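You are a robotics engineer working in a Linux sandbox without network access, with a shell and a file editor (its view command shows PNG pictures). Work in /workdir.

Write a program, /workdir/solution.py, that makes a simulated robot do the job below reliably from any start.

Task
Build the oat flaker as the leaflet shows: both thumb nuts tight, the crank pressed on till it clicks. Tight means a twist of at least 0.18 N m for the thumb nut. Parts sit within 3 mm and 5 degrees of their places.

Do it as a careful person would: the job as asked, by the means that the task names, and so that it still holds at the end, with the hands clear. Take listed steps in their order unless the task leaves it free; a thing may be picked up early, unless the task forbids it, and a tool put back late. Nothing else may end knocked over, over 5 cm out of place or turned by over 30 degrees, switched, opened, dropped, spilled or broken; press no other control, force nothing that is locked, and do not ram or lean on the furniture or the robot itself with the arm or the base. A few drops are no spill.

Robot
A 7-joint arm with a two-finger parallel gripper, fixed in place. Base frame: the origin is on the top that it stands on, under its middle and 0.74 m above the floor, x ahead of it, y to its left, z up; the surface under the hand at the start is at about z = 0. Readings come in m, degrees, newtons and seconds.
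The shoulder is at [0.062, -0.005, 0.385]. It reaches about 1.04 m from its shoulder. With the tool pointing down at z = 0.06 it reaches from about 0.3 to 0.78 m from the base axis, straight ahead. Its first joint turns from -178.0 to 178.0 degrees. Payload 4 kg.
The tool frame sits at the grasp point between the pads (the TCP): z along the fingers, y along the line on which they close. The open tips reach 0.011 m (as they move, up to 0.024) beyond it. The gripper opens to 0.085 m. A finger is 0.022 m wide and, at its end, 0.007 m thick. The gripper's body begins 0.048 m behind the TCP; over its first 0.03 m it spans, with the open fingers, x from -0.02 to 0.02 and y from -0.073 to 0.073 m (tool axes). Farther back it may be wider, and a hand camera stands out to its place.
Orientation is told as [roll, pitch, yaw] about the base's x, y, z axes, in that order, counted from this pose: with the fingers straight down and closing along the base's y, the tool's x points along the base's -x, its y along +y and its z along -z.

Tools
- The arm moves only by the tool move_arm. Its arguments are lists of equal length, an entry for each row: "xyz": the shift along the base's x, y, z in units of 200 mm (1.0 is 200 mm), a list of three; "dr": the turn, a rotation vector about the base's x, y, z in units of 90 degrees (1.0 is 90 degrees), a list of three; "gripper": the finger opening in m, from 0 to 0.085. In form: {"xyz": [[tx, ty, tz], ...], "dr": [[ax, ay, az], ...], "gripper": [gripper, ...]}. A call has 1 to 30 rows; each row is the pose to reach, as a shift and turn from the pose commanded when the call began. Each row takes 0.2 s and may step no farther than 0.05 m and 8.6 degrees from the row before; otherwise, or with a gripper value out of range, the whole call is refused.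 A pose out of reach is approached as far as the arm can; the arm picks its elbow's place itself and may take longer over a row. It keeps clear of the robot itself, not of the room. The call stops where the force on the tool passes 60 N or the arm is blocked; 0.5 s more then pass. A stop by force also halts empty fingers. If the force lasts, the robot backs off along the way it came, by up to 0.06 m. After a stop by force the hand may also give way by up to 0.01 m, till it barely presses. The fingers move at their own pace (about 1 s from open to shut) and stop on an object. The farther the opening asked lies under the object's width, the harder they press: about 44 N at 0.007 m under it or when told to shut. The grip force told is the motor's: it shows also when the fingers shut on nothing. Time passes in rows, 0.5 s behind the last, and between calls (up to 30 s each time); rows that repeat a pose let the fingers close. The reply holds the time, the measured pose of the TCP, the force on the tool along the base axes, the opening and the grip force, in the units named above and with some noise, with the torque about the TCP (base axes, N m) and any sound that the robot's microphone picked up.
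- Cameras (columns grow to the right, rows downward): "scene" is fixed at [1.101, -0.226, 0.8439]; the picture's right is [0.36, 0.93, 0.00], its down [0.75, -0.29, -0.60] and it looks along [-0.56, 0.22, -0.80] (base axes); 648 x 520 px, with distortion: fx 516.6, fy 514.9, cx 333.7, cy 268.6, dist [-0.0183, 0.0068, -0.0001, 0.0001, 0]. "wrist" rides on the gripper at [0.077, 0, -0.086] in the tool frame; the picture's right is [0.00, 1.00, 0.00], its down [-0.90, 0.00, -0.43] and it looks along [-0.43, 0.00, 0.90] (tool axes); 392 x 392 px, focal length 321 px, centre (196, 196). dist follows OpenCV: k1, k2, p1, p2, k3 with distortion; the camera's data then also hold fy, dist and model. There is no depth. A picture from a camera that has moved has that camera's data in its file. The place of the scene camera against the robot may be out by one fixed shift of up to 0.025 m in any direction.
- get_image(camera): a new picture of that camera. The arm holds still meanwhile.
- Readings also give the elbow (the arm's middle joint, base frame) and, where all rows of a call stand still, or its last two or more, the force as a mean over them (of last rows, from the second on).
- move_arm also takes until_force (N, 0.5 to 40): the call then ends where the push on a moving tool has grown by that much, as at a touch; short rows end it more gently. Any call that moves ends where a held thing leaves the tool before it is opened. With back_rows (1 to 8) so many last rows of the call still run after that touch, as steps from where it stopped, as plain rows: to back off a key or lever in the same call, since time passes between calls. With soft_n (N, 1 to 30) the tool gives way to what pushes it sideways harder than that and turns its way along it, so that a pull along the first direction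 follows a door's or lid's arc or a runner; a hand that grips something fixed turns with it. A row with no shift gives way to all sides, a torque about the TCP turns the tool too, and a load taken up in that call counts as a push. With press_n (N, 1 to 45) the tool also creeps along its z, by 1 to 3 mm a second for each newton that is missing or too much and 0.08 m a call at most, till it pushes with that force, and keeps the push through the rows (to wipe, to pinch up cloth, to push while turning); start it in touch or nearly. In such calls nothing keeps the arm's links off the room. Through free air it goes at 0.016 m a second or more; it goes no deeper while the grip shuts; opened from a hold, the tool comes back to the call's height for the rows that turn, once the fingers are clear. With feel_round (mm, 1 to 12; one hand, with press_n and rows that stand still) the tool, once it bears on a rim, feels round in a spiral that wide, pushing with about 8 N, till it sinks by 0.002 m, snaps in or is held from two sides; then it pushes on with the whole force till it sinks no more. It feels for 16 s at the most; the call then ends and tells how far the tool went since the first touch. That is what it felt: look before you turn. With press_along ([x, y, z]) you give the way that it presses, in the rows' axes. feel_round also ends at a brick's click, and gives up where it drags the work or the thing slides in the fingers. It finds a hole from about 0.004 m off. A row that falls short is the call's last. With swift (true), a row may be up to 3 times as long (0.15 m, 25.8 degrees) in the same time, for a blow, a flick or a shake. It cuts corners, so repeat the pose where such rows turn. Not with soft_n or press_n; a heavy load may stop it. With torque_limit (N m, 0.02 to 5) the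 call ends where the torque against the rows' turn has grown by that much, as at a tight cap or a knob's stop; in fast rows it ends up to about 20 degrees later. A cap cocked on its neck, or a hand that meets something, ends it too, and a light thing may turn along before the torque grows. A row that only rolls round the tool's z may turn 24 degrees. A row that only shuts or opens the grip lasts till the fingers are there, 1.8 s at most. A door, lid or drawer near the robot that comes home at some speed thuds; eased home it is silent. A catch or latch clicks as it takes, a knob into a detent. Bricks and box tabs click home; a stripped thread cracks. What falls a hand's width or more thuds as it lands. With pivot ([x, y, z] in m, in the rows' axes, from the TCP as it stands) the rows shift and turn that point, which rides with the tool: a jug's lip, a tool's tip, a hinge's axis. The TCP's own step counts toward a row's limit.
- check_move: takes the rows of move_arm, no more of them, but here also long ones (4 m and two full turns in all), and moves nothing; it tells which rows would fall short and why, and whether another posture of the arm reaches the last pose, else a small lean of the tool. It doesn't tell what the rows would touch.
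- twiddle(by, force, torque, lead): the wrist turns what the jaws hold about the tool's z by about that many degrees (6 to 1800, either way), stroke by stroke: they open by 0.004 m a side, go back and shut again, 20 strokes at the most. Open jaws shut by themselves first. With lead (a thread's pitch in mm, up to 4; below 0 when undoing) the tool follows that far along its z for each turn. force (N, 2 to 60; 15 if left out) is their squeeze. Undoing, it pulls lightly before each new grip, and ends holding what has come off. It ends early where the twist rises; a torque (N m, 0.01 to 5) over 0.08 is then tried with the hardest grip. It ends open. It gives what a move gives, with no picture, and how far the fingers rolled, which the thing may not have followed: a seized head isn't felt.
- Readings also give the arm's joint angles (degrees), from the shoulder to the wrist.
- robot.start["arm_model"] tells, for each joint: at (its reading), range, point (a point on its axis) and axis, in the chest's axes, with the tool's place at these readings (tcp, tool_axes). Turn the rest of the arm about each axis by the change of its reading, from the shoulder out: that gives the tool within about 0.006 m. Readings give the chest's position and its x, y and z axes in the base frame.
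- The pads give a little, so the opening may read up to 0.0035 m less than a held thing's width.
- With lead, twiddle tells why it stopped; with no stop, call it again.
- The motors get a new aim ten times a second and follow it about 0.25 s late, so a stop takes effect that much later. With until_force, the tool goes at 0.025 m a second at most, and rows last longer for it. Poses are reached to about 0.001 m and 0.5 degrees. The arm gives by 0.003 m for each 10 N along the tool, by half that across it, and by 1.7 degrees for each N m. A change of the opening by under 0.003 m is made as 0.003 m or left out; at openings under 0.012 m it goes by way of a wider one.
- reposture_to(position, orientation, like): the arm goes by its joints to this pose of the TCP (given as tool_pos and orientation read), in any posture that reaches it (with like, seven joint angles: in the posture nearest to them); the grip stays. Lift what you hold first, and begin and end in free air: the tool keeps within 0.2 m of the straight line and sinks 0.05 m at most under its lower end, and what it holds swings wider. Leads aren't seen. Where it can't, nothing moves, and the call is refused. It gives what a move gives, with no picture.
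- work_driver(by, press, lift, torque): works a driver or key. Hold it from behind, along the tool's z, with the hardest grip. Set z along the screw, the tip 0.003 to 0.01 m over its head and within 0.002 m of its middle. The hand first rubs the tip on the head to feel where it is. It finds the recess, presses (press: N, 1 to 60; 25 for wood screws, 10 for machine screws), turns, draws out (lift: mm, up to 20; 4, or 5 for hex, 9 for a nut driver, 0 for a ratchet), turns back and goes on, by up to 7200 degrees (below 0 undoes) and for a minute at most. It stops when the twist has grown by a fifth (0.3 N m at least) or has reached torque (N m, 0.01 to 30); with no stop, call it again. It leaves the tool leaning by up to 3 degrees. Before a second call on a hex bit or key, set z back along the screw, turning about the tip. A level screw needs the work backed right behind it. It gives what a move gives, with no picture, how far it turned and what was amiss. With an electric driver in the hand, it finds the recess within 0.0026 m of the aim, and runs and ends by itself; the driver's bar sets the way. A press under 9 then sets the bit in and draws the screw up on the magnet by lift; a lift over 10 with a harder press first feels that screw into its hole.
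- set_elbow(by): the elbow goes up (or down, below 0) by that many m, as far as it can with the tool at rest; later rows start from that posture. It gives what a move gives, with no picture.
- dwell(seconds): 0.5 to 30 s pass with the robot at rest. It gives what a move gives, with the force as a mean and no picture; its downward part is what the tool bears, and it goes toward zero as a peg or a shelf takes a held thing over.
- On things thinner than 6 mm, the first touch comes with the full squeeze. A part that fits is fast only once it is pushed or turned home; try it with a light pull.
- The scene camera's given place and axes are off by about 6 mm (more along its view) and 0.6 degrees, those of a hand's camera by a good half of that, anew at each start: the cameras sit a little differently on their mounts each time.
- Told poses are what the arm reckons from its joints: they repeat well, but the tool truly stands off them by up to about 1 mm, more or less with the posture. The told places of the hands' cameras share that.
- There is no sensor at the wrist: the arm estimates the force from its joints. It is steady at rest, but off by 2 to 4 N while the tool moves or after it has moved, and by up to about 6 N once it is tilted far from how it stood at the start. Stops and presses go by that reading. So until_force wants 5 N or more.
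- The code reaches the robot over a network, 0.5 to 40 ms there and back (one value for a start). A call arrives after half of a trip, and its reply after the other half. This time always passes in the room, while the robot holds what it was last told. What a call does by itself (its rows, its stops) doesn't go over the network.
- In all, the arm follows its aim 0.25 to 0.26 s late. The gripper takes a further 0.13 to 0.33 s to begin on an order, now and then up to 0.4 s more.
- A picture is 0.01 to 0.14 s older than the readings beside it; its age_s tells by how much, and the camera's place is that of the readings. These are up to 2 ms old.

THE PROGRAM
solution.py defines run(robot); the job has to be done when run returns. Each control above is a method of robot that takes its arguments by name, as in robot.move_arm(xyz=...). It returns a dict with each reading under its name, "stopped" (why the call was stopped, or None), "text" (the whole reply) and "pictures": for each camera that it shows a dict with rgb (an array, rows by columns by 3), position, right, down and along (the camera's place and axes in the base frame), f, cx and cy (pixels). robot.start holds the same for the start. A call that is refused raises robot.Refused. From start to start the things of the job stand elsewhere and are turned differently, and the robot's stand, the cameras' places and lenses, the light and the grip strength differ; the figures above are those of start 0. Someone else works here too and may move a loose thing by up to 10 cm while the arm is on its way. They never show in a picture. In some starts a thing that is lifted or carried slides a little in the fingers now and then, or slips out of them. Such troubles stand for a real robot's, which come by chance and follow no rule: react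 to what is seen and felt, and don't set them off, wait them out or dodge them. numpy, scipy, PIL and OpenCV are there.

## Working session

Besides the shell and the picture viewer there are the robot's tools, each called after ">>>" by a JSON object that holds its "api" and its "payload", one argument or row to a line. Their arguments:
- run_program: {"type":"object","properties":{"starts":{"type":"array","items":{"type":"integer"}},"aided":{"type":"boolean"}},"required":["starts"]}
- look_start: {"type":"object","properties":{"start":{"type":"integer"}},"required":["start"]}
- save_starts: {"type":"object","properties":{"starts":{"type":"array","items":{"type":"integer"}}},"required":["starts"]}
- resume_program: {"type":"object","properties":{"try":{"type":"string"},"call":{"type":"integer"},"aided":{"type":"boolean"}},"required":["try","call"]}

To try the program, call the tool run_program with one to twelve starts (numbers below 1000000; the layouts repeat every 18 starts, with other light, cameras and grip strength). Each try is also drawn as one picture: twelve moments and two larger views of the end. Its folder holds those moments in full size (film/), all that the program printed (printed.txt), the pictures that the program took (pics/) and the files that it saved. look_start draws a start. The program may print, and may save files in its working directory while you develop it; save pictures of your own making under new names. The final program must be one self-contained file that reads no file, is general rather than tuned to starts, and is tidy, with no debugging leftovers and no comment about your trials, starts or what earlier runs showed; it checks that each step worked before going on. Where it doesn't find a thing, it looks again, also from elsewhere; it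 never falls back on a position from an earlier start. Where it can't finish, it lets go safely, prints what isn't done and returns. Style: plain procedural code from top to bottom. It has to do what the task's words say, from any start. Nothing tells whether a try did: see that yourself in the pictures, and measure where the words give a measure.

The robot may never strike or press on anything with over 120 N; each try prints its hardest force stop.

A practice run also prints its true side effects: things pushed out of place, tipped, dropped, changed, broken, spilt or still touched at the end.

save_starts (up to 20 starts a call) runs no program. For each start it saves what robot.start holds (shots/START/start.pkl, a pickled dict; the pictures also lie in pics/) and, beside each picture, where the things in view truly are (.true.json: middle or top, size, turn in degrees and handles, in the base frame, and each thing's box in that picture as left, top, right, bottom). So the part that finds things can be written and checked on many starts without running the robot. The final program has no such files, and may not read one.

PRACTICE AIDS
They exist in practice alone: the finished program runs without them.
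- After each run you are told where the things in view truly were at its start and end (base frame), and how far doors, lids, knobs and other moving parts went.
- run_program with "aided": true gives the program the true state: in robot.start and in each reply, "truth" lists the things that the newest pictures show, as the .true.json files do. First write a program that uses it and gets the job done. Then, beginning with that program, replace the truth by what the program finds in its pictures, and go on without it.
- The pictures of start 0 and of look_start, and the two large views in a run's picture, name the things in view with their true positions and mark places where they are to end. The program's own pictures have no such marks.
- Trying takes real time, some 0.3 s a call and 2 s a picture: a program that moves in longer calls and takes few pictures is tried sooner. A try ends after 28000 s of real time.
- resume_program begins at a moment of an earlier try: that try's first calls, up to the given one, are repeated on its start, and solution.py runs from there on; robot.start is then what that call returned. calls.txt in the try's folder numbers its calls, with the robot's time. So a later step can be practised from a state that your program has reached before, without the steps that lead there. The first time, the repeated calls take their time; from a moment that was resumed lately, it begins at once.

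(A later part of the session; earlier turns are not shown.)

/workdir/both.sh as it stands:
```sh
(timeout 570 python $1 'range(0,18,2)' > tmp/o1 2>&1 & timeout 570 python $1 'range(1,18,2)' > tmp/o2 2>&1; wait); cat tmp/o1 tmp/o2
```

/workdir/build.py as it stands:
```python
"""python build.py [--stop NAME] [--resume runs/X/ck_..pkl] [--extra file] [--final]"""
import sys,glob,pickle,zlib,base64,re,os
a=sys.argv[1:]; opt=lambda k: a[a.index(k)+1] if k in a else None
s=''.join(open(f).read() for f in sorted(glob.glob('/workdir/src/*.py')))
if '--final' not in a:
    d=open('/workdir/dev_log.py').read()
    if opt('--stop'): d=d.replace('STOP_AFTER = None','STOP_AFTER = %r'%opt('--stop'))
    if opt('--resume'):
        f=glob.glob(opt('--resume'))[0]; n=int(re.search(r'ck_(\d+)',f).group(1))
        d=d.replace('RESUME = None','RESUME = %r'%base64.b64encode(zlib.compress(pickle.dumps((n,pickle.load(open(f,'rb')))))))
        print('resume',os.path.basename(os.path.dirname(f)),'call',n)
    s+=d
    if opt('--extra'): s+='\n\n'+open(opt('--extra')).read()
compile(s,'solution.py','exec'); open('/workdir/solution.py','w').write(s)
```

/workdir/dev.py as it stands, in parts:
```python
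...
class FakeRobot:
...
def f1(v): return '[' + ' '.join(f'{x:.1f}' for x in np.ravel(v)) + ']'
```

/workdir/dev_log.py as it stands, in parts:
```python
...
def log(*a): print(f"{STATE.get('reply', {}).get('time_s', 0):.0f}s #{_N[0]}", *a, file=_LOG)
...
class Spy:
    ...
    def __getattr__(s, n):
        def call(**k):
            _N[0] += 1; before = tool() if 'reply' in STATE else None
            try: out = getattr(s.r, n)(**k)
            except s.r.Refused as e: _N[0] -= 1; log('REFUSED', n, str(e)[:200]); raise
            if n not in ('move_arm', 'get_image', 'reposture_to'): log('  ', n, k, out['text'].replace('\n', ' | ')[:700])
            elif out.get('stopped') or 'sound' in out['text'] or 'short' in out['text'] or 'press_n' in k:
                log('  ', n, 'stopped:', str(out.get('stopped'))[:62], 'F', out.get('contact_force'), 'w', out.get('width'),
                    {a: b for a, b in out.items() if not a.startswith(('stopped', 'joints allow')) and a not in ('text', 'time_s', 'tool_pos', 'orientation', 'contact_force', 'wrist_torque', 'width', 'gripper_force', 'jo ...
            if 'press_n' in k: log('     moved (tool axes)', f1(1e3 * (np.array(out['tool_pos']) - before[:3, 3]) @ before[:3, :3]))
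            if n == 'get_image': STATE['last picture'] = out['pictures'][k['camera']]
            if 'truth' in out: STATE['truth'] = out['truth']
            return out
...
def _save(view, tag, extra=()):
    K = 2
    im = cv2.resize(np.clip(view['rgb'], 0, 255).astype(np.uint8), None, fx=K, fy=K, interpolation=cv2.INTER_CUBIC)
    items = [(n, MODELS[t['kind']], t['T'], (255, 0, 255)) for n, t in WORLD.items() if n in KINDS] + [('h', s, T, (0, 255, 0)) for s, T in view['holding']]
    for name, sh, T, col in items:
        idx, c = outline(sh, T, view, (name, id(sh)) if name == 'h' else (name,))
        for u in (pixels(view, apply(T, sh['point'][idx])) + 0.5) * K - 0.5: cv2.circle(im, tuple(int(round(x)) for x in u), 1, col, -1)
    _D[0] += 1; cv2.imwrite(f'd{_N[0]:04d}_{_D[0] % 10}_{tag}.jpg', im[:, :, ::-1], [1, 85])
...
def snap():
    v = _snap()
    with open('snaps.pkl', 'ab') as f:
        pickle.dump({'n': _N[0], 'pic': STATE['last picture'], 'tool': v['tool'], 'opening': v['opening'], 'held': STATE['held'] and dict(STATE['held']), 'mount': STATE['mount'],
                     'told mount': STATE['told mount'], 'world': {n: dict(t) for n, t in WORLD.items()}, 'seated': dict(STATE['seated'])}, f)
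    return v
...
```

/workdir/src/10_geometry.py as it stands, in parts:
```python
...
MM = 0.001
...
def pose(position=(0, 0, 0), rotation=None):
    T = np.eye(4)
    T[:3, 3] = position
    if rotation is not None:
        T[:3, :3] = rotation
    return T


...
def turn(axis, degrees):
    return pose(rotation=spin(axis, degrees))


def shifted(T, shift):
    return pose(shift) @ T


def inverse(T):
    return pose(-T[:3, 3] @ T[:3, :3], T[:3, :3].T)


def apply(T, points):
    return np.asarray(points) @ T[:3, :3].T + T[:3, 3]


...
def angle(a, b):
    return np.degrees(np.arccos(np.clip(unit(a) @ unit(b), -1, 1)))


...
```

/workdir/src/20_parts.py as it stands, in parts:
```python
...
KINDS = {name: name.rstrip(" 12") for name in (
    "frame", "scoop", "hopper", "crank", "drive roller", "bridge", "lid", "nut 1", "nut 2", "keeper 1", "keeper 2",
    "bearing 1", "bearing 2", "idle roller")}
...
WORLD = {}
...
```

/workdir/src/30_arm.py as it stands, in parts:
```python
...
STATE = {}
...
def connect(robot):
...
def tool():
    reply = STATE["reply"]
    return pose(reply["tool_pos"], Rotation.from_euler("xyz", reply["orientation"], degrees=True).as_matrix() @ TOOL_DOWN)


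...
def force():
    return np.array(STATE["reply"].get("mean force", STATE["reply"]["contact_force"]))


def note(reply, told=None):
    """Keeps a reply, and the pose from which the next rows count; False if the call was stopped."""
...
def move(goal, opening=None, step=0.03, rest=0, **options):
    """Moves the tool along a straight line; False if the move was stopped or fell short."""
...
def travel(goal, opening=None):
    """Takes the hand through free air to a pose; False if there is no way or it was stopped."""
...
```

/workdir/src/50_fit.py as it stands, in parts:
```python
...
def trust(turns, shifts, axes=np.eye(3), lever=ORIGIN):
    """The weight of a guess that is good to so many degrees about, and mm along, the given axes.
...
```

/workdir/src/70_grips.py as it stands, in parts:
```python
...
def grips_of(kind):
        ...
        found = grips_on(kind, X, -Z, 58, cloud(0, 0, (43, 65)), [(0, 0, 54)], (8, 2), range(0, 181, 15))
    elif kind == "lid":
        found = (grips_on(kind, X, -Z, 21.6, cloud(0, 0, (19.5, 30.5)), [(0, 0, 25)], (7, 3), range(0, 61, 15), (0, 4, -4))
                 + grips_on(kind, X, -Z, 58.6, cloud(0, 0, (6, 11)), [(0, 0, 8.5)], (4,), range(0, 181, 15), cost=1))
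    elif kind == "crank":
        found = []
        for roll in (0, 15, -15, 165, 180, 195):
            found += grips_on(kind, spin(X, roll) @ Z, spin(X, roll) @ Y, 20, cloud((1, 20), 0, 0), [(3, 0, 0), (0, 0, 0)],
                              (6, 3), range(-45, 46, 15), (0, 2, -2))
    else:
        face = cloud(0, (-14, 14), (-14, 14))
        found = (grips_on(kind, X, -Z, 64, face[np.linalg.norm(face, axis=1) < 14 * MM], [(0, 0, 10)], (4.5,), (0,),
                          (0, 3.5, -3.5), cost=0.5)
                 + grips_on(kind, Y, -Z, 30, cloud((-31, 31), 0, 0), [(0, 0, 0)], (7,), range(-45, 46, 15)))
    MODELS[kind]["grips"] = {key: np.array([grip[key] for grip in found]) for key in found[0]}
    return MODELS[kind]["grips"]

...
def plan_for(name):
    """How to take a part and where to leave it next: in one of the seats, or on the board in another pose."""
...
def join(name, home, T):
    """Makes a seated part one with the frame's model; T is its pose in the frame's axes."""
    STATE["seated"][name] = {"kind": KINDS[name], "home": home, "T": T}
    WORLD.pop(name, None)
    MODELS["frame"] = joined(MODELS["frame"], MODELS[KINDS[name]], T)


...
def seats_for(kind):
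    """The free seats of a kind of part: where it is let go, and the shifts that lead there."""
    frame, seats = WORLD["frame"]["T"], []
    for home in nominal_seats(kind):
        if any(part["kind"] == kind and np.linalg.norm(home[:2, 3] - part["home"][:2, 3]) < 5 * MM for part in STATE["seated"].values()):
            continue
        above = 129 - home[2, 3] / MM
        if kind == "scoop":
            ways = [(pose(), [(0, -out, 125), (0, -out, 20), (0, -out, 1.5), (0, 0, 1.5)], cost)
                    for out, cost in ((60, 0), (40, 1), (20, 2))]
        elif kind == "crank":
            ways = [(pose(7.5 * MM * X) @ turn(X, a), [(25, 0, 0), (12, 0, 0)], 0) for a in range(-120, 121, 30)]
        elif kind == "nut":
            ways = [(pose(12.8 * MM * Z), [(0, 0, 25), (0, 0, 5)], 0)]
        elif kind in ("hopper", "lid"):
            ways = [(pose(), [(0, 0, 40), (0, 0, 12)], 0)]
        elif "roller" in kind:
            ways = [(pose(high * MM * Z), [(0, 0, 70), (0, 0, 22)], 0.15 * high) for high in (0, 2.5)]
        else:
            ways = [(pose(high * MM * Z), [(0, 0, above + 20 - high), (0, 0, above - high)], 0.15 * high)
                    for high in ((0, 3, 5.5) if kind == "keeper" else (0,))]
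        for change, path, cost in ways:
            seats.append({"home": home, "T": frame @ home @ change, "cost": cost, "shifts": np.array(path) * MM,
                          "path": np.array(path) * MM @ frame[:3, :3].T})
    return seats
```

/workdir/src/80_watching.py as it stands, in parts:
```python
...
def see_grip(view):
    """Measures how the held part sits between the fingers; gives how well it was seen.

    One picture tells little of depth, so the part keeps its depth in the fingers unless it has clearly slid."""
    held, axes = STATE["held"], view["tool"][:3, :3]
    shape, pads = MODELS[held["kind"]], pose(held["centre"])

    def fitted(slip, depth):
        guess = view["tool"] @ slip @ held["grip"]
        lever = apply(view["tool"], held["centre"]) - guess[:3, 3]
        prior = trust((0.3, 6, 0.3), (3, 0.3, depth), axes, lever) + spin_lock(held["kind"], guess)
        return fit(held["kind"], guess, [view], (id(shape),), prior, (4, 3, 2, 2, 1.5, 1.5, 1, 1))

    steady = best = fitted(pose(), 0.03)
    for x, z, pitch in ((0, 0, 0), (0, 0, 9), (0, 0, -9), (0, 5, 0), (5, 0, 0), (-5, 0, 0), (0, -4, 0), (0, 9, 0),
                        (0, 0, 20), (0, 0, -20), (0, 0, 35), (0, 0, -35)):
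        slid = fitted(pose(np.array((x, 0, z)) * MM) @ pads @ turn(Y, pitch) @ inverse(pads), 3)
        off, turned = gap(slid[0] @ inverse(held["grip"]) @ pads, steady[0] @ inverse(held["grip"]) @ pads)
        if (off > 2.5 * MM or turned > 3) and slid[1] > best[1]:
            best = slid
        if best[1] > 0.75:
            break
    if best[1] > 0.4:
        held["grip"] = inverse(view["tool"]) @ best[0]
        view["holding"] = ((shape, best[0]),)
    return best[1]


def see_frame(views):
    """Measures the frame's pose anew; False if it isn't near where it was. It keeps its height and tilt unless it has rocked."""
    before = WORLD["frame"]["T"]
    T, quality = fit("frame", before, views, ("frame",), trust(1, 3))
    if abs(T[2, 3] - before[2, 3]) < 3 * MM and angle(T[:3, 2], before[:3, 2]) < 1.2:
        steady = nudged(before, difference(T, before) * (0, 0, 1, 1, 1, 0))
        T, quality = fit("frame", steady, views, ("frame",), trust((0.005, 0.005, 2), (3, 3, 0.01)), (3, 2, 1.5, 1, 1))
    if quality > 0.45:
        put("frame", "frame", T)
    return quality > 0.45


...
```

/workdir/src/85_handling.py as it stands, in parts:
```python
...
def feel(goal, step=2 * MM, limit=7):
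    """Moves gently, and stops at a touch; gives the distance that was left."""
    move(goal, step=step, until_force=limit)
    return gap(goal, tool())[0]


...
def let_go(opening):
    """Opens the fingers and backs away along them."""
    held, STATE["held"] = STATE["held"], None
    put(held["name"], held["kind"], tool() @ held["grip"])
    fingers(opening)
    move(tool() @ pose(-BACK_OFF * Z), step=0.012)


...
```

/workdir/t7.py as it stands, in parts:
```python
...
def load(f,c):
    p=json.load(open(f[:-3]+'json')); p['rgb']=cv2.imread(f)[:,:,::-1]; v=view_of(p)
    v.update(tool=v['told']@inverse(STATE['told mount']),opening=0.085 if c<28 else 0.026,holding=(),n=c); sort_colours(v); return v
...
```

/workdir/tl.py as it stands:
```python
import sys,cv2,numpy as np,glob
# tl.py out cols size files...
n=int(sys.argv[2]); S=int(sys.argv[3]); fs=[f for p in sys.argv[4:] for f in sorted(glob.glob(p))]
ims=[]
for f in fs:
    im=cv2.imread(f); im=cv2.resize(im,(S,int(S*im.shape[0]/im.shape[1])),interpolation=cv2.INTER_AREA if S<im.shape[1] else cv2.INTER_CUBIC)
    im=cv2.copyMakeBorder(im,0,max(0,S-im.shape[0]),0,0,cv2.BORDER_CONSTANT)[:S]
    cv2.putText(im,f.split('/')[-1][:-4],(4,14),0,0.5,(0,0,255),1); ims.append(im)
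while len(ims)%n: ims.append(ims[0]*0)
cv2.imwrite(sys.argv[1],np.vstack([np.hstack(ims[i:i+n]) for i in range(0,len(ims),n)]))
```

```bash
cd /workdir && grep -v "recognise\|let_go\|INSTALLED" runs/019_start9/log.txt | sed 's/| chest position.*chest axes: \[\[[^]]*\], \[[^]]*\], \[[^]]*\]\]//; s/| joint angles: [^]]*\] | elbow: [^]]*\]//; s/time_s.*orientation//; s/contact_force/F/; s/wrist_torque/M/; s/gripper_force/G/; s/joints allow[^]]*\]//' | cut -c1-390
```

```text
476s #266 INSTALL nut 1
482s #270   locate nut 1 True turn[-0.0 -0.0 -1.3] shift[-0.9 -0.6 -0.0] ERR[0.5 -1.1 -0.2]
482s #270   plan nut 1 cost 7.5 x2 w25 G[0.0 -0.2 28.9] dir[0.0 2.6 -9.7] tilts 15,15 open 39 1s
492s #276    feel left 1.0 F [1.7 -1.6 1.0]
495s #279    grip q=0.82 turn[-0.0 0.9 -0.0] shift[0.5 -0.1 0.0] ERR[-0.2 1.3 0.1]
495s #279   take nut 1 True w 0.0254 F 29.2
498s #281    grip q=0.80 turn[-0.0 0.2 -0.0] shift[0.1 -0.1 0.0] ERR[-0.2 1.2 0.2]
502s #284    feel left 0.7 F [0.4 -1.8 3.6]
504s #286   set_down True
510s #290   locate nut 1 True turn[0.1 0.4 115.1] shift[0.3 -1.5 0.1] ERR[0.2 -1.6 0.0]
510s #290   plan nut 1 cost 3.6 x1 w25 G[0.0 0.0 28.3] dir[0.0 0.0 -10.0] tilts 0,1 open 39 0s
517s #294    feel left 1.2 F [-1.1 -1.1 1.9]
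520s #297    grip q=0.76 turn[-0.0 -0.2 -0.0] shift[0.1 -0.1 0.0] ERR[-0.3 0.9 0.6]
520s #297   take nut 1 True w 0.0254 F 29.8
522s #299    grip q=0.75 turn[0.0 -0.6 -0.0] shift[-0.2 -0.0 0.0] ERR[-0.6 0.9 0.7]
522s #299    frame True turn[-0.0 0.0 0.0] shift[0.2 1.2 -0.0] ERR[0.9 1.1 1.5]
525s #302    feel left 0.6 F [0.2 -1.0 1.2]
525s #303    grip q=0.81 turn[-0.0 3.5 -0.0] shift[1.8 -0.0 -2.0] ERR[0.6 0.8 -1.3]
525s #303    frame True turn[0.0 0.0 0.1] shift[-0.3 -0.1 0.0] ERR[0.9 0.8 1.5]
528s #306    feel left 0.5 F [0.1 -1.2 0.8]
528s #306   bring_to_seat True
528s #306 nut at [-42.5 -0.3 124.5] tcp [-42.0 -0.7 150.8]
528s #307    move_arm stopped: stopped in row 4: the force on the tool changed by as much as  F [-0.4, -1.4, 1.4] w 0.0254 {}
530s #307    feel left 6.6 F [-0.4 -1.4 1.4]
530s #307 nut at [-42.3 -0.2 123.3] tcp [-41.8 -0.6 149.5]
530s #308    grip q=0.87 turn[0.0 1.9 -0.0] shift[0.5 -0.0 -0.1] ERR[1.7 1.3 -2.3]
530s #309    twiddle {'by': 720, 'force': 15, 'torque': 0.25, 'lead': 1.25} : [0.0, 2.9, 0.7] | F: [-0.2, -1.6, 0.3] | mean force: [-0.38, -1.76, 0.11] | M: [0.24, -0.02, -0.14] | width: 0.0382 | G: 0.1   | fingers rolled: 720.0 | strokes: 5
580s #310 seen [-42.2 -0.2 118.0] 0.63 tcp [-41.9 -0.2 148.7] true [[0.562, 0.047, 0.021], [0.48, 0.027, 0.138]]
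580s #311    twiddle {'by': 720, 'force': 15, 'torque': 0.25, 'lead': 1.25} : [1.1, 2.9, 0.9] | F: [0.3, -2.2, 0.4] | mean force: [0.2, -2.25, 0.37] | M: [0.32, 0.03, -0.11] | width: 0.0382 | G: 0.1   | fingers rolled: 720.0 | strokes: 5
640s #312 seen [-42.1 -0.2 115.1] 0.56 tcp [-41.3 0.1 148.2] true [[0.562, 0.047, 0.021], [0.48, 0.027, 0.135]]
640s #313    twiddle {'by': 720, 'force': 15, 'torque': 0.25, 'lead': 1.25} : [1.8, 3.0, 0.8] | F: [0.9, -3.0, 0.1] | mean force: [0.86, -3.17, 0.11] | M: [0.5, 0.05, -0.12] | width: 0.0382 | G: 0.1   | fingers rolled: 720.0 | strokes: 5
700s #314 seen [-42.0 -0.2 114.0] 0.63 tcp [-41.3 0.4 147.5] true [[0.562, 0.047, 0.021], [0.48, 0.027, 0.133]]
700s #315    twiddle {'by': 720, 'force': 15, 'torque': 0.25, 'lead': 1.25} : [-1.2, -3.0, 173.8] | F: [-0.2, -1.4, 0.9] | mean force: [-0.06, -1.35, 0.94] | M: [0.23, -0.06, -0.07] | width: 0.0382 | G: 0.1   | fingers rolled: 2.0 | strokes: 2 | stopped: the twist at the wrist rose to the torque asked for
722s #316 seen [-41.8 -0.1 115.3] 0.75 tcp [-41.2 -0.1 147.4] true [[0.562, 0.047, 0.021], [0.48, 0.027, 0.133]]
726s #321    frame True turn[-0.0 0.0 0.0] shift[0.7 0.1 -0.0] ERR[0.9 1.2 1.6]
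726s #321   check_seat nut 1 True turn[0.0 0.0 0.0] shift[0.2 -0.4 0.0] seen turn[1.0 0.6 -0.0] shift[0.2 -0.4 1.7] ERR[0.6 -1.0 -1.8]
726s #321 INSTALL nut 2
733s #326   locate nut 2 True turn[2.4 2.4 104.4] shift[-0.4 0.9 -0.5] ERR[0.1 -0.5 -0.1]
733s #326   plan nut 2 cost 3.6 x1 w25 G[0.0 0.0 28.3] dir[0.0 0.0 -10.0] tilts 0,1 open 39 1s
744s #332    feel left 0.9 F [0.6 -1.8 0.9]
746s #335    grip q=0.91 turn[0.0 -1.5 0.0] shift[-0.4 -0.1 -0.0] ERR[-0.8 0.5 0.1]
746s #335   take nut 2 True w 0.0257 F 29.6
751s #338    grip q=0.74 turn[-0.0 0.6 -0.0] shift[0.2 -0.0 0.0] ERR[0.1 1.6 0.5]
751s #338    frame True turn[0.0 0.0 0.1] shift[-0.6 0.2 0.0] ERR[1.1 1.0 1.6]
755s #341    feel left 0.8 F [0.1 -2.5 0.6]
755s #342    grip q=0.76 turn[-0.0 0.3 -0.0] shift[-0.0 -0.0 0.0] ERR[-0.4 1.5 -0.3]
755s #342    frame True turn[-0.0 0.0 -0.1] shift[0.0 -0.0 0.0] ERR[1.1 1.0 1.5]
757s #345    move_arm stopped: stopped in row 2: the force on the tool changed by as much as  F [0.6, -2.0, 1.1] w 0.0257 {}
758s #345    feel left 0.1 F [0.6 -2.0 1.1]
758s #345   bring_to_seat True
758s #345 nut at [42.0 -0.1 124.9] tcp [42.0 0.1 153.5]
758s #346    move_arm stopped: stopped in row 5: the force on the tool changed by as much as  F [1.2, -1.6, -0.9] w 0.0257 {}
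760s #346    feel left 7.2 F [1.2 -1.6 -0.9]
760s #346 nut at [42.0 -0.2 124.1] tcp [42.0 -0.2 152.7]
760s #347    grip q=0.76 turn[-0.0 -2.3 0.0] shift[-0.9 -0.0 -0.0] ERR[-0.6 1.5 0.2]
760s #348    twiddle {'by': 720, 'force': 15, 'torque': 0.25, 'lead': 2.0} : [-1.3, -0.3, 1.3] | F: [0.2, -2.1, 0.9] | mean force: [0.16, -2.21, 0.92] | M: [0.41, -0.14, -0.18] | width: 0.0382 | G: 0.1   | fingers rolled: 720.0 | strokes: 5
810s #349 seen [42.1 -0.3 118.6] 0.68 tcp [42.0 -1.4 150.2] true [[0.44, -0.047, 0.139], [0.48, 0.027, 0.133]]
810s #350    twiddle {'by': 720, 'force': 15, 'torque': 0.25, 'lead': 2.0} : [-1.8, -0.6, 1.1] | F: [0.0, -2.2, 1.6] | mean force: [-0.02, -2.27, 1.61] | M: [0.35, -0.05, -0.11] | width: 0.0382 | G: 0.2   | fingers rolled: 720.0 | strokes: 5
870s #351 seen [42.2 -0.3 115.7] 0.67 tcp [41.8 -1.8 147.9] true [[0.44, -0.047, 0.136], [0.48, 0.027, 0.133]]
870s #352    twiddle {'by': 720, 'force': 15, 'torque': 0.25, 'lead': 2.0} : [-2.3, -1.0, 0.9] | F: [0.8, -1.8, 1.0] | mean force: [0.62, -1.78, 0.95] | M: [0.39, -0.03, -0.1] | width: 0.0382 | G: 0.1   | fingers rolled: 720.0 | strokes: 5
930s #353 seen [42.3 -0.4 113.3] 0.64 tcp [41.6 -1.3 146.1] true [[0.44, -0.047, 0.134], [0.48, 0.027, 0.133]]
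930s #354    twiddle {'by': 720, 'force': 15, 'torque': 0.25, 'lead': 2.0} : [-0.1, 2.7, 117.6] | F: [1.4, -1.7, -0.2] | mean force: [1.35, -1.77, -0.15] | M: [0.36, 0.11, -0.27] | width: 0.0382 | G: 0.0   | fingers rolled: 231.0 | strokes: 4 | stopped: the twist at the wrist rose to the torque asked for
967s #355 seen [42.4 -0.5 113.8] 0.75 tcp [41.7 -2.6 145.9] true [[0.44, -0.047, 0.133], [0.48, 0.027, 0.133]]
973s #360    frame True turn[-0.0 0.0 0.0] shift[0.2 -0.5 -0.0] ERR[1.2 -0.7 1.3]
973s #360   check_seat nut 2 True turn[0.0 0.0 0.0] shift[0.4 -0.4 0.0] seen turn[0.9 0.2 -0.0] shift[0.7 -0.5 0.8] ERR[0.2 -0.5 -1.0]
973s #360 INSTALL hopper
980s #364   locate hopper True turn[0.5 0.5 -14.0] shift[-0.9 -0.8 -0.5] ERR[-0.2 -1.7 0.2]
980s #364   plan hopper cost 3.8 x1 w58 G[0.0 0.0 65.5] dir[0.0 0.0 -10.0] tilts 0,1 open 72 0s
992s #370    feel left 0.3 F [0.8 -1.1 1.5]
996s #373    grip q=0.92 turn[0.1 0.4 -0.0] shift[1.3 -0.1 -0.0] ERR[0.0 1.7 -0.7]
996s #373   take hopper True w 0.0573 F 29.6
1000s #376    grip q=0.92 turn[0.1 -0.0 -0.0] shift[-0.0 -0.1 -0.0] ERR[0.3 1.5 0.0]
1000s #376    frame True turn[0.0 0.0 0.1] shift[0.3 -0.1 -0.0] ERR[0.3 1.2 1.5]
1004s #379    feel left 0.4 F [1.2 -1.0 0.3]
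1004s #380    grip q=0.92 turn[0.0 0.1 0.0] shift[0.1 -0.0 -0.0] ERR[0.3 1.3 -0.4]
1004s #380    frame True turn[-0.4 0.4 -0.1] shift[-0.9 0.2 3.2] ERR[1.1 1.0 -1.7]
1007s #383    feel left 0.5 F [-0.5 -2.0 -0.9]
1007s #383   bring_to_seat True
1013s #389    frame True turn[-0.0 0.0 -0.2] shift[0.4 0.6 0.0] ERR[1.0 0.5 -2.5]
1013s #389   check_seat hopper True turn[0.0 0.0 0.0] shift[1.0 0.3 0.0] seen turn[0.4 0.2 0.0] shift[1.3 0.3 -2.2] ERR[0.7 -1.6 2.9]
1013s #389 INSTALL lid
1020s #393   locate lid True turn[12.0 -0.9 -24.5] shift[-2.2 1.3 -1.6] ERR[0.7 -0.4 -0.5]
1020s #393   plan lid cost 3.9 x1 w22 G[0.0 -4.5 41.9] dir[0.0 2.6 -9.7] tilts 12,15 open 36 0s
1031s #398    feel left 0.5 F [0.6 -1.0 0.2]
1034s #401    grip q=0.79 turn[-0.1 -3.7 -0.0] shift[0.6 0.1 -0.5] ERR[0.2 -0.2 -0.3]
1034s #401   take lid True w 0.0215 F 30.1
1037s #403    grip q=0.72 turn[-0.1 -2.2 -0.0] shift[0.0 0.1 -0.2] ERR[1.1 1.2 -0.4]
1037s #403    frame True turn[0.0 -0.0 0.2] shift[0.4 -1.1 -0.0] ERR[0.8 1.4 -1.5]
1041s #406    feel left 0.8 F [-0.1 -1.8 0.8]
1041s #407    grip q=0.66 turn[-0.1 3.9 -0.0] shift[0.5 0.2 -1.1] ERR[0.5 1.4 -2.0]
1041s #407    frame True turn[-0.0 0.0 -0.1] shift[-0.2 0.1 0.0] ERR[1.0 1.2 -1.4]
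1045s #410    feel left 0.5 F [0.9 0.1 1.1]
1045s #410   bring_to_seat True
1052s #416    frame True turn[0.0 0.0 -0.1] shift[-1.3 -0.8 -0.0] ERR[-0.7 0.6 -1.5]
1052s #416   check_seat lid True turn[0.0 0.0 0.0] shift[0.4 0.2 0.0] seen turn[0.2 0.5 -0.0] shift[0.4 0.2 -2.2] ERR[0.1 -0.2 3.4]
```

```bash
cd /workdir
python - <<'EOF'
def sub(f, a, b, n=1):
    s=open(f).read(); assert s.count(a)>=1, (f,a); open(f,'w').write(s.replace(a,b,n))
sub('src/80_watching.py','''    def fitted(slip, depth):''','''    def fitted(slip, pitch, depth):''')
sub('src/80_watching.py','''trust((0.3, 6, 0.3), (3, 0.3, depth)''','''trust((0.15, pitch, 0.15), (3, 0.3, depth)''')
sub('src/80_watching.py','''fitted(pose(), 0.03)''','''fitted(pose(), 0.15, 0.03)''')
sub('src/80_watching.py','''@ inverse(pads), 3)''','''@ inverse(pads), 6, 3)''')
sub('src/80_watching.py','''        if (off > 2.5 * MM or turned > 3) and slid[1] > best[1]:''','''        if max(off, np.radians(turned) * shape["radius"]) > 2.5 * MM and slid[1] > best[1] + 0.04:''')
sub('src/80_watching.py','''    if abs(T[2, 3] - before[2, 3]) < 3 * MM and angle(T[:3, 2], before[:3, 2]) < 1.2:''','''    if angle(T[:3, 2], before[:3, 2]) < (1.5 if len(views) == 1 else 0.9):''')
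sub('src/70_grips.py','''[(pose(7.5 * MM * X) @ turn(X, a), [(25, 0, 0), (12, 0, 0)], 0)''','''[(pose(-2 * MM * X) @ turn(X, a), [(36, 0, 0), (23, 0, 0)], 0)''')
sub('src/70_grips.py','''[(pose(12.8 * MM * Z), [(0, 0, 25), (0, 0, 5)], 0)]''','''[(pose(8 * MM * Z), [(0, 0, 30), (0, 0, 9)], 0)]''')
EOF
cat > t12.py <<'EOF'
exec(open('dev.py').read())
import sys
ORDER=['scoop','bearing 1','bearing 2','idle roller','drive roller','keeper 1','keeper 2','bridge','nut 1','nut 2','hopper','lid','crank']
for i in eval(sys.argv[1]):
    connect(FakeRobot(pickle.load(open(f'shots/{i}/start.pkl','rb')))); m,W=pickle.load(open(f'tmp/w{i}.pkl','rb')); WORLD.update(W)
    for n in ORDER[:-1]:
        home=seats_for(KINDS[n])[0]['home']; join(n,home,home)
    t0=time.time(); p=plan_for('crank')
    print(i,f'{time.time()-t0:.0f}s',p and (f"cost {p['cost']:.1f} x{p['transfers']} G{f1(1e3 * inverse(p['hold']['grip'])[:3, 3])} dir{f1(10 * p['hold']['grip'][2, :3])} tilts {angle(p['take']['tool'][:3, 2], -Z):.0f},{angle(p['leave']['tool'][:3, 2], -Z):.0f}",f1(p['leave']['part'][:3,2]@WORLD['frame']['T'][:3,:3]),f1(1e3*p['hold']['centre'])),flush=True)
EOF
bash both.sh t12.py; ls runs/019_start9/ck*; tail -2 runs/019_start9/calls.txt
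```

```text
0 5s None
2 4s None
4 5s None
6 4s None
8 5s None
10 5s None
12 4s None
14 4s None
16 5s None
1 5s None
3 4s None
5 4s None
7 4s None
9 4s None
11 4s None
13 4s None
15 4s None
17 4s None
runs/019_start9/ck_0266_nut1.pkl
runs/019_start9/ck_0321_nut2.pkl
runs/019_start9/ck_0360_hopper.pkl
runs/019_start9/ck_0389_lid.pkl
runs/019_start9/ck_0416_end.pkl
416 1052.4 s get_image
417 1054.8 s move_arm
```

```bash
cd /workdir && python - <<'EOF'
def sub(f, a, b, n=1):
    s=open(f).read(); assert s.count(a)>=1, (f,a); open(f,'w').write(s.replace(a,b,n))
sub('src/70_grips.py','''[(pose(-2 * MM * X) @ turn(X, a), [(36, 0, 0), (23, 0, 0)], 0) for a in range(-120, 121, 30)]''',
'''[(pose(out * MM * X) @ turn(X, a), [(34 - out, 0, 0), (21 - out, 0, 0)], 0.6 * out + abs(a) / 30)
                    for a in range(-90, 91, 15) for out in (2, 4.5, 7)]''')
sub('src/70_grips.py','''(6, 3), range(-45, 46, 15), (0, 2, -2))''','''(6, 3.5), (-30, -15, -7, 0, 7, 15, 30), (0, 2, -2))''')
sub('t12.py',"f1(1e3*p['hold']['centre']))","f1(1e3*p['hold']['centre']),p['leave']['seat'] and f1(1e3*(inverse(WORLD['frame']['T'])@p['leave']['part'])[:3,3]))")
EOF
bash both.sh t12.py
```

```text
0 14s ('cost 11.6 x1 G[6.5 20.9 -0.0] dir[-2.6 -9.7 0.0] tilts 15,21', '[-0.0 -1.0 0.3]', '[4.9 0.0 20.3]', '[65.0 -15.5 87.3]')
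2 11s ('cost 15.6 x2 G[3.0 20.4 5.5] dir[0.0 -9.7 -2.6] tilts 15,15', '[-1.0 -0.3 0.0]', '[-4.0 0.0 21.1]', None)
4 17s ('cost 15.9 x2 G[-2.5 20.4 -0.0] dir[2.6 -9.7 0.0] tilts 15,15', '[-0.9 0.5 0.0]', '[3.9 0.0 22.1]', None)
6 8s ('cost 15.8 x2 G[-2.5 20.4 -0.0] dir[2.6 -9.7 0.0] tilts 15,15', '[0.5 -0.9 0.0]', '[3.9 0.0 22.1]', None)
8 17s ('cost 16.6 x2 G[0.4 20.9 -0.0] dir[1.2 -9.9 0.0] tilts 7,7', '[-0.4 0.9 -0.0]', '[4.0 -0.0 21.6]', None)
10 5s ('cost 13.4 x1 G[8.8 19.3 -0.0] dir[-5.0 -8.7 0.0] tilts 30,30', '[-0.0 -1.0 0.0]', '[6.3 0.0 18.6]', '[65.0 -15.5 87.3]')
12 14s ('cost 15.6 x2 G[3.0 20.4 5.5] dir[0.0 -9.7 -2.6] tilts 15,15', '[-0.3 -1.0 0.0]', '[-4.0 0.0 21.1]', None)
14 12s ('cost 15.3 x2 G[-2.5 20.4 -0.0] dir[2.6 -9.7 0.0] tilts 15,15', '[-0.7 -0.7 -0.0]', '[3.9 0.0 22.1]', None)
16 13s ('cost 15.6 x2 G[3.0 20.4 5.5] dir[0.0 -9.7 -2.6] tilts 15,15', '[-0.2 -1.0 0.0]', '[4.0 -0.0 21.1]', None)
1 14s ('cost 14.8 x2 G[0.7 18.4 -0.0] dir[1.2 -9.9 0.0] tilts 7,7', '[-0.2 -1.0 0.0]', '[4.0 0.0 19.1]', None)
3 15s ('cost 15.5 x2 G[-1.8 17.9 -0.0] dir[2.6 -9.7 0.0] tilts 15,15', '[-0.7 0.7 -0.0]', '[3.9 0.0 19.6]', None)
5 12s ('cost 14.9 x2 G[0.7 18.4 -0.0] dir[1.2 -9.9 0.0] tilts 7,7', '[0.4 -0.9 -0.0]', '[4.0 0.0 19.1]', None)
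7 11s ('cost 15.2 x2 G[-1.8 17.9 -0.0] dir[2.6 -9.7 0.0] tilts 15,15', '[0.9 -0.5 -0.0]', '[3.9 0.0 19.6]', None)
9 14s ('cost 15.0 x2 G[0.4 20.9 -0.0] dir[1.2 -9.9 0.0] tilts 7,7', '[0.5 0.9 -0.0]', '[4.0 -0.0 21.6]', None)
11 7s ('cost 11.1 x1 G[6.5 20.9 -0.0] dir[-2.6 -9.7 0.0] tilts 15,21', '[0.0 -1.0 0.3]', '[4.9 0.0 20.3]', '[65.0 -15.5 87.3]')
13 10s ('cost 11.7 x1 G[6.5 20.9 -0.0] dir[-2.6 -9.7 0.0] tilts 15,21', '[-0.0 -1.0 0.3]', '[4.9 0.0 20.3]', '[65.0 -15.5 87.3]')
15 13s ('cost 14.9 x2 G[0.4 20.9 -0.0] dir[1.2 -9.9 0.0] tilts 7,7', '[-0.9 -0.5 0.0]', '[4.0 -0.0 21.6]', None)
17 6s ('cost 12.4 x1 G[5.6 20.2 5.4] dir[-1.2 -9.6 -2.6] tilts 15,16', '[-0.0 -0.9 0.5]', '[4.0 0.0 20.6]', '[67.5 -15.5 87.3]')
```

```bash
cd /workdir && cat > e6.py <<'EOF'
def tru(n): return [t['centre'] for t in STATE['truth'] if t['name'] == n]
def mouth(): return 1e3 * (inverse(WORLD['frame']['T']) @ tool() @ STATE['held']['grip'])[:3, 3]
_work_in = work_in
def work_in(goal, along):
    feel(shifted(STATE['aim'], ((goal[:3, 3] - tool()[:3, 3]) @ along) * along), 2 * MM, 5); log('mouth', f1(mouth()))
    if mouth()[0] > 74:
        move(STATE['aim'], rest=2, press_n=7, feel_round=3, press_along=along.tolist()); log('mouth', f1(mouth()))
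    return True
def press_on(stop):
    F = WORLD['frame']['T']; out = F[:3, 0]
    _save(snap(), 'in'); log(tru('crank handle'), tru('flaker frame'), tru('drive roller'))
    for k in range(14):
        if mouth()[0] < 65: break
        move(shifted(STATE['aim'], -1.5 * MM * out), rest=2); log('mouth', f1(mouth()), 'F', f1(force() @ F[:3, :3]))
        if force() @ out > 9: break
    _save(snap(), 'in'); log(tru('crank handle'), tru('flaker frame'), tru('drive roller'))
    move(shifted(STATE['aim'], 1 * MM * out))
    let_go(stop['opening']); note(STATE['robot'].dwell(seconds=3))
    _save(snap(), 'free'); log(tru('crank handle'), tru('flaker frame'), tru('drive roller'))
    del WORLD['crank']
    move(shifted(tool(), 0.04 * Z + 0.04 * out))
    P = F @ pose(np.array([110, -15.5, 104]) * MM, np.diag([1.0, -1, -1]))
    log('travel', travel(shifted(P, 0.04 * Z), 0.0)); move(P); v = snap(); _save(v, 'pre'); log(tru('crank handle'), tru('flaker frame'), tru('drive roller'))
    feel(shifted(P, -0.016 * out), 2 * MM, 5)
    for k in range(24):
        move(shifted(STATE['aim'], -1 * MM * out), rest=2); STATE['aim'] = STATE['aim']
        log('face', f1(1e3 * apply(inverse(F), tool()[:3, 3]) - (11, 0, 0)), 'F', f1(force() @ F[:3, :3]))
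        if k % 6 == 5: snap(); log(tru('crank handle'), tru('flaker frame'), tru('drive roller'))
        if force() @ out > 48 or apply(inverse(F), tool()[:3, 3])[0] < 0.087: break
    move(P); _save(snap(), 'post'); log(tru('crank handle'), tru('flaker frame'), tru('drive roller'))
    move(shifted(P, 0.06 * Z)); raise TooMany
MAX_TRIES = 3
EOF
python - <<'EOF'
import pickle
f='/workdir/runs/019_start9/ck_0416_end.pkl'; k,w,r=pickle.load(open(f,'rb')); print(w['frame']['T'][2,3]); w['frame']['T'][2,3]=0.014; pickle.dump((k,w,r),open(f,'wb'))
EOF
python build.py --resume 'runs/019_start9/ck_*_end.pkl' --extra e6.py
```

```text
0.015671288625201955
resume 019_start9 call 416
```

>>> {"api": "resume_program", "payload": {
  "try": "019_start9",
  "call": 416,
  "aided": true
}}

```text
start 9: the program ran to its end; ended at 1171 s after 78 calls; force stops 0; side effects: none; picture: runs/020_start9/film.png
truly, at the start (base frame, m): flaker frame middle [0.46, -0.01, 0.076], turned -119.0 degrees; flake scoop middle [0.213, -0.19, 0.032], turned 46.0 degrees; bearing bar middle [0.617, 0.14, 0.025], turned 171.0 degrees; keeper bar middle [0.343, 0.118, 0.02], turned -172.0 degrees; bearing bar middle [0.421, 0.189, 0.025], turned -84.0 degrees; keeper bar middle [0.71, 0.218, 0.02], turned -166.0 degrees; drive roller middle [0.682, 0.3, 0.029], turned -44.0 degrees; idle roller middle [0.29, -0.104, 0.029], turned -44.0 degrees; bridge plate middle [0.296, 0.015, 0.026], turned 46.0 degrees; hopper middle [0.486, 0.268, 0.047], turned 128.0 degrees; hopper lid middle [0.556, 0.396, 0.024], turned 106.0 degrees; thumb nut middle [0.562, 0.047, 0.021], turned -134.0 degrees; thumb nut middle [0.738, 0.279, 0.021], turned -144.0 degrees; crank handle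 middle [0.688, 0.411, 0.024], turned 136.0 degrees; flaker board middle [0.465, 0.11, 0.011], turned 46.0 degrees
truly, at the end (base frame, m): flaker frame middle [0.465, -0.002, 0.076], turned -119.0 degrees; flake scoop middle [0.453, 0.005, 0.048], turned -119.0 degrees; bearing bar middle [0.485, 0.035, 0.095], turned 61.0 degrees; keeper bar middle [0.485, 0.035, 0.112], turned -119.0 degrees; bearing bar middle [0.444, -0.039, 0.095], turned -119.0 degrees; keeper bar middle [0.444, -0.039, 0.112], turned 61.0 degrees; drive roller middle [0.446, -0.004, 0.101], turned 151.0 degrees; idle roller middle [0.478, -0.01, 0.101], turned -29.0 degrees; bridge plate middle [0.465, -0.002, 0.122], turned -119.0 degrees; hopper middle [0.465, -0.003, 0.151], turned 106.0 degrees; hopper lid middle [0.465, -0.003, 0.193], turned 10.0 degrees; thumb nut middle [0.444, -0.039, 0.133], turned -76.0 degrees; thumb nut middle [0.485, 0.035, 0.133], turned -171.0 degrees; crank handle middle [0.41, -0.073, 0.076], turned -28.0 degrees; flaker board middle [0.469, 0.117, 0.011], turned 46.0 degrees
Not fitted: crank
```

```bash
cd /workdir && grep -v "recognise\|let_go\|INSTALLED" runs/020_start9/log.txt | sed 's/| chest position.*chest axes: \[\[[^]]*\], \[[^]]*\], \[[^]]*\]\]//; s/| joint angles: [^]]*\] | elbow: [^]]*\]//; s/time_s.*orientation//' | cut -c1-220 | tail -n +12; python tl.py tmp/a.png 3 500 runs/020_start9/d*_{in,free,pre,post}.jpg
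```

```text
1099s #440   plan crank cost 10.9 x1 w20 G[6.5 20.9 -0.0] dir[-2.6 -9.7 0.0] tilts 15,21 open 34 6s
1112s #445    feel left 0.2 F [1.1 -1.4 1.5]
1115s #448    grip q=0.62 turn[0.0 -0.0 0.0] shift[0.2 -0.1 -0.0] ERR[-0.5 1.0 0.1]
1115s #448   take crank True w 0.0199 F 29.8
1128s #452    grip q=0.65 turn[0.0 0.0 0.0] shift[0.1 -0.1 -0.0] ERR[0.9 0.1 0.3]
1128s #452    frame True turn[0.0 -0.0 0.2] shift[-1.9 0.2 0.0] ERR[-2.3 -0.4 0.5]
1132s #455    feel left 0.9 F [1.0 -1.9 0.4]
1132s #456    grip q=0.68 turn[0.0 0.0 0.0] shift[0.1 -0.1 -0.0] ERR[0.5 0.5 -0.2]
1132s #456    frame True turn[0.0 -0.0 0.9] shift[0.9 -0.6 -0.0] ERR[-1.4 0.2 0.4]
1136s #459    feel left 1.0 F [1.3 -2.2 1.3]
1136s #459 mouth [65.6 -15.1 86.5]
1136s #459   bring_to_seat True
1136s #460 [[0.427, -0.093, 0.094]] [[0.46, -0.01, 0.076]] [[0.441, -0.013, 0.101]]
1137s #461 mouth [64.7 -15.4 86.1] F [4.4 1.4 1.5]
1137s #462 [[0.426, -0.092, 0.094]] [[0.46, -0.01, 0.076]] [[0.441, -0.013, 0.101]]
1141s #466    dwell {'seconds': 3} : [15.9, -14.3, 58.8] | contact_force: [1.4, -0.3, 1.0] | mean force: [1.4, -0.26, 1.02] | wrist_torque: [-0.02, -0.01, -0.03] | width: 0.0261 | gripper_force: 0.1  
1144s #467 [[0.405, -0.081, 0.076]] [[0.46, -0.01, 0.076]] [[0.441, -0.013, 0.101]]
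1148s #470 travel True
1149s #472 [[0.405, -0.081, 0.076]] [[0.46, -0.01, 0.076]] [[0.441, -0.013, 0.101]]
1149s #473    move_arm stopped: stopped in row 8: the force on the tool changed by as much as  F [0.5, -3.7, -0.5] w 0.0 {}
1152s #473    feel left 2.3 F [0.5 -3.7 -0.5]
1153s #474 face [85.2 -15.4 103.8] F [4.7 2.1 0.0]
1154s #475 face [85.1 -15.5 103.8] F [6.5 2.2 0.1]
1155s #476 face [85.0 -15.4 103.9] F [7.6 1.5 0.5]
1156s #477 face [85.0 -15.5 103.9] F [9.2 2.2 0.5]
1157s #478 face [84.8 -15.6 103.9] F [11.8 2.0 0.8]
1158s #479 face [84.7 -15.8 103.9] F [13.4 2.6 0.8]
1158s #480 [[0.406, -0.081, 0.076]] [[0.46, -0.01, 0.076]] [[0.441, -0.013, 0.101]]
1160s #481 face [84.5 -15.5 103.9] F [14.6 1.9 1.0]
1161s #482 face [84.4 -15.5 103.9] F [17.0 1.7 1.4]
1162s #483 face [83.6 -15.9 103.9] F [16.6 1.8 1.8]
1163s #484 face [83.5 -15.9 103.9] F [16.8 1.2 2.1]
1164s #485 face [81.7 -15.8 104.0] F [16.7 0.2 2.3]
1165s #486 face [80.7 -15.6 104.1] F [16.5 0.7 2.3]
1165s #487 [[0.407, -0.077, 0.076]] [[0.462, -0.007, 0.076]] [[0.443, -0.009, 0.101]]
1166s #488 face [79.3 -15.6 104.2] F [16.8 0.6 2.1]
1167s #489 face [79.3 -15.5 104.2] F [16.7 0.6 2.2]
1169s #490 face [75.4 -15.6 104.1] F [11.7 1.6 2.9]
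1169s #492 [[0.41, -0.073, 0.076]] [[0.465, -0.002, 0.076]] [[0.446, -0.004, 0.101]]
1170s #493 FAILED crank
```

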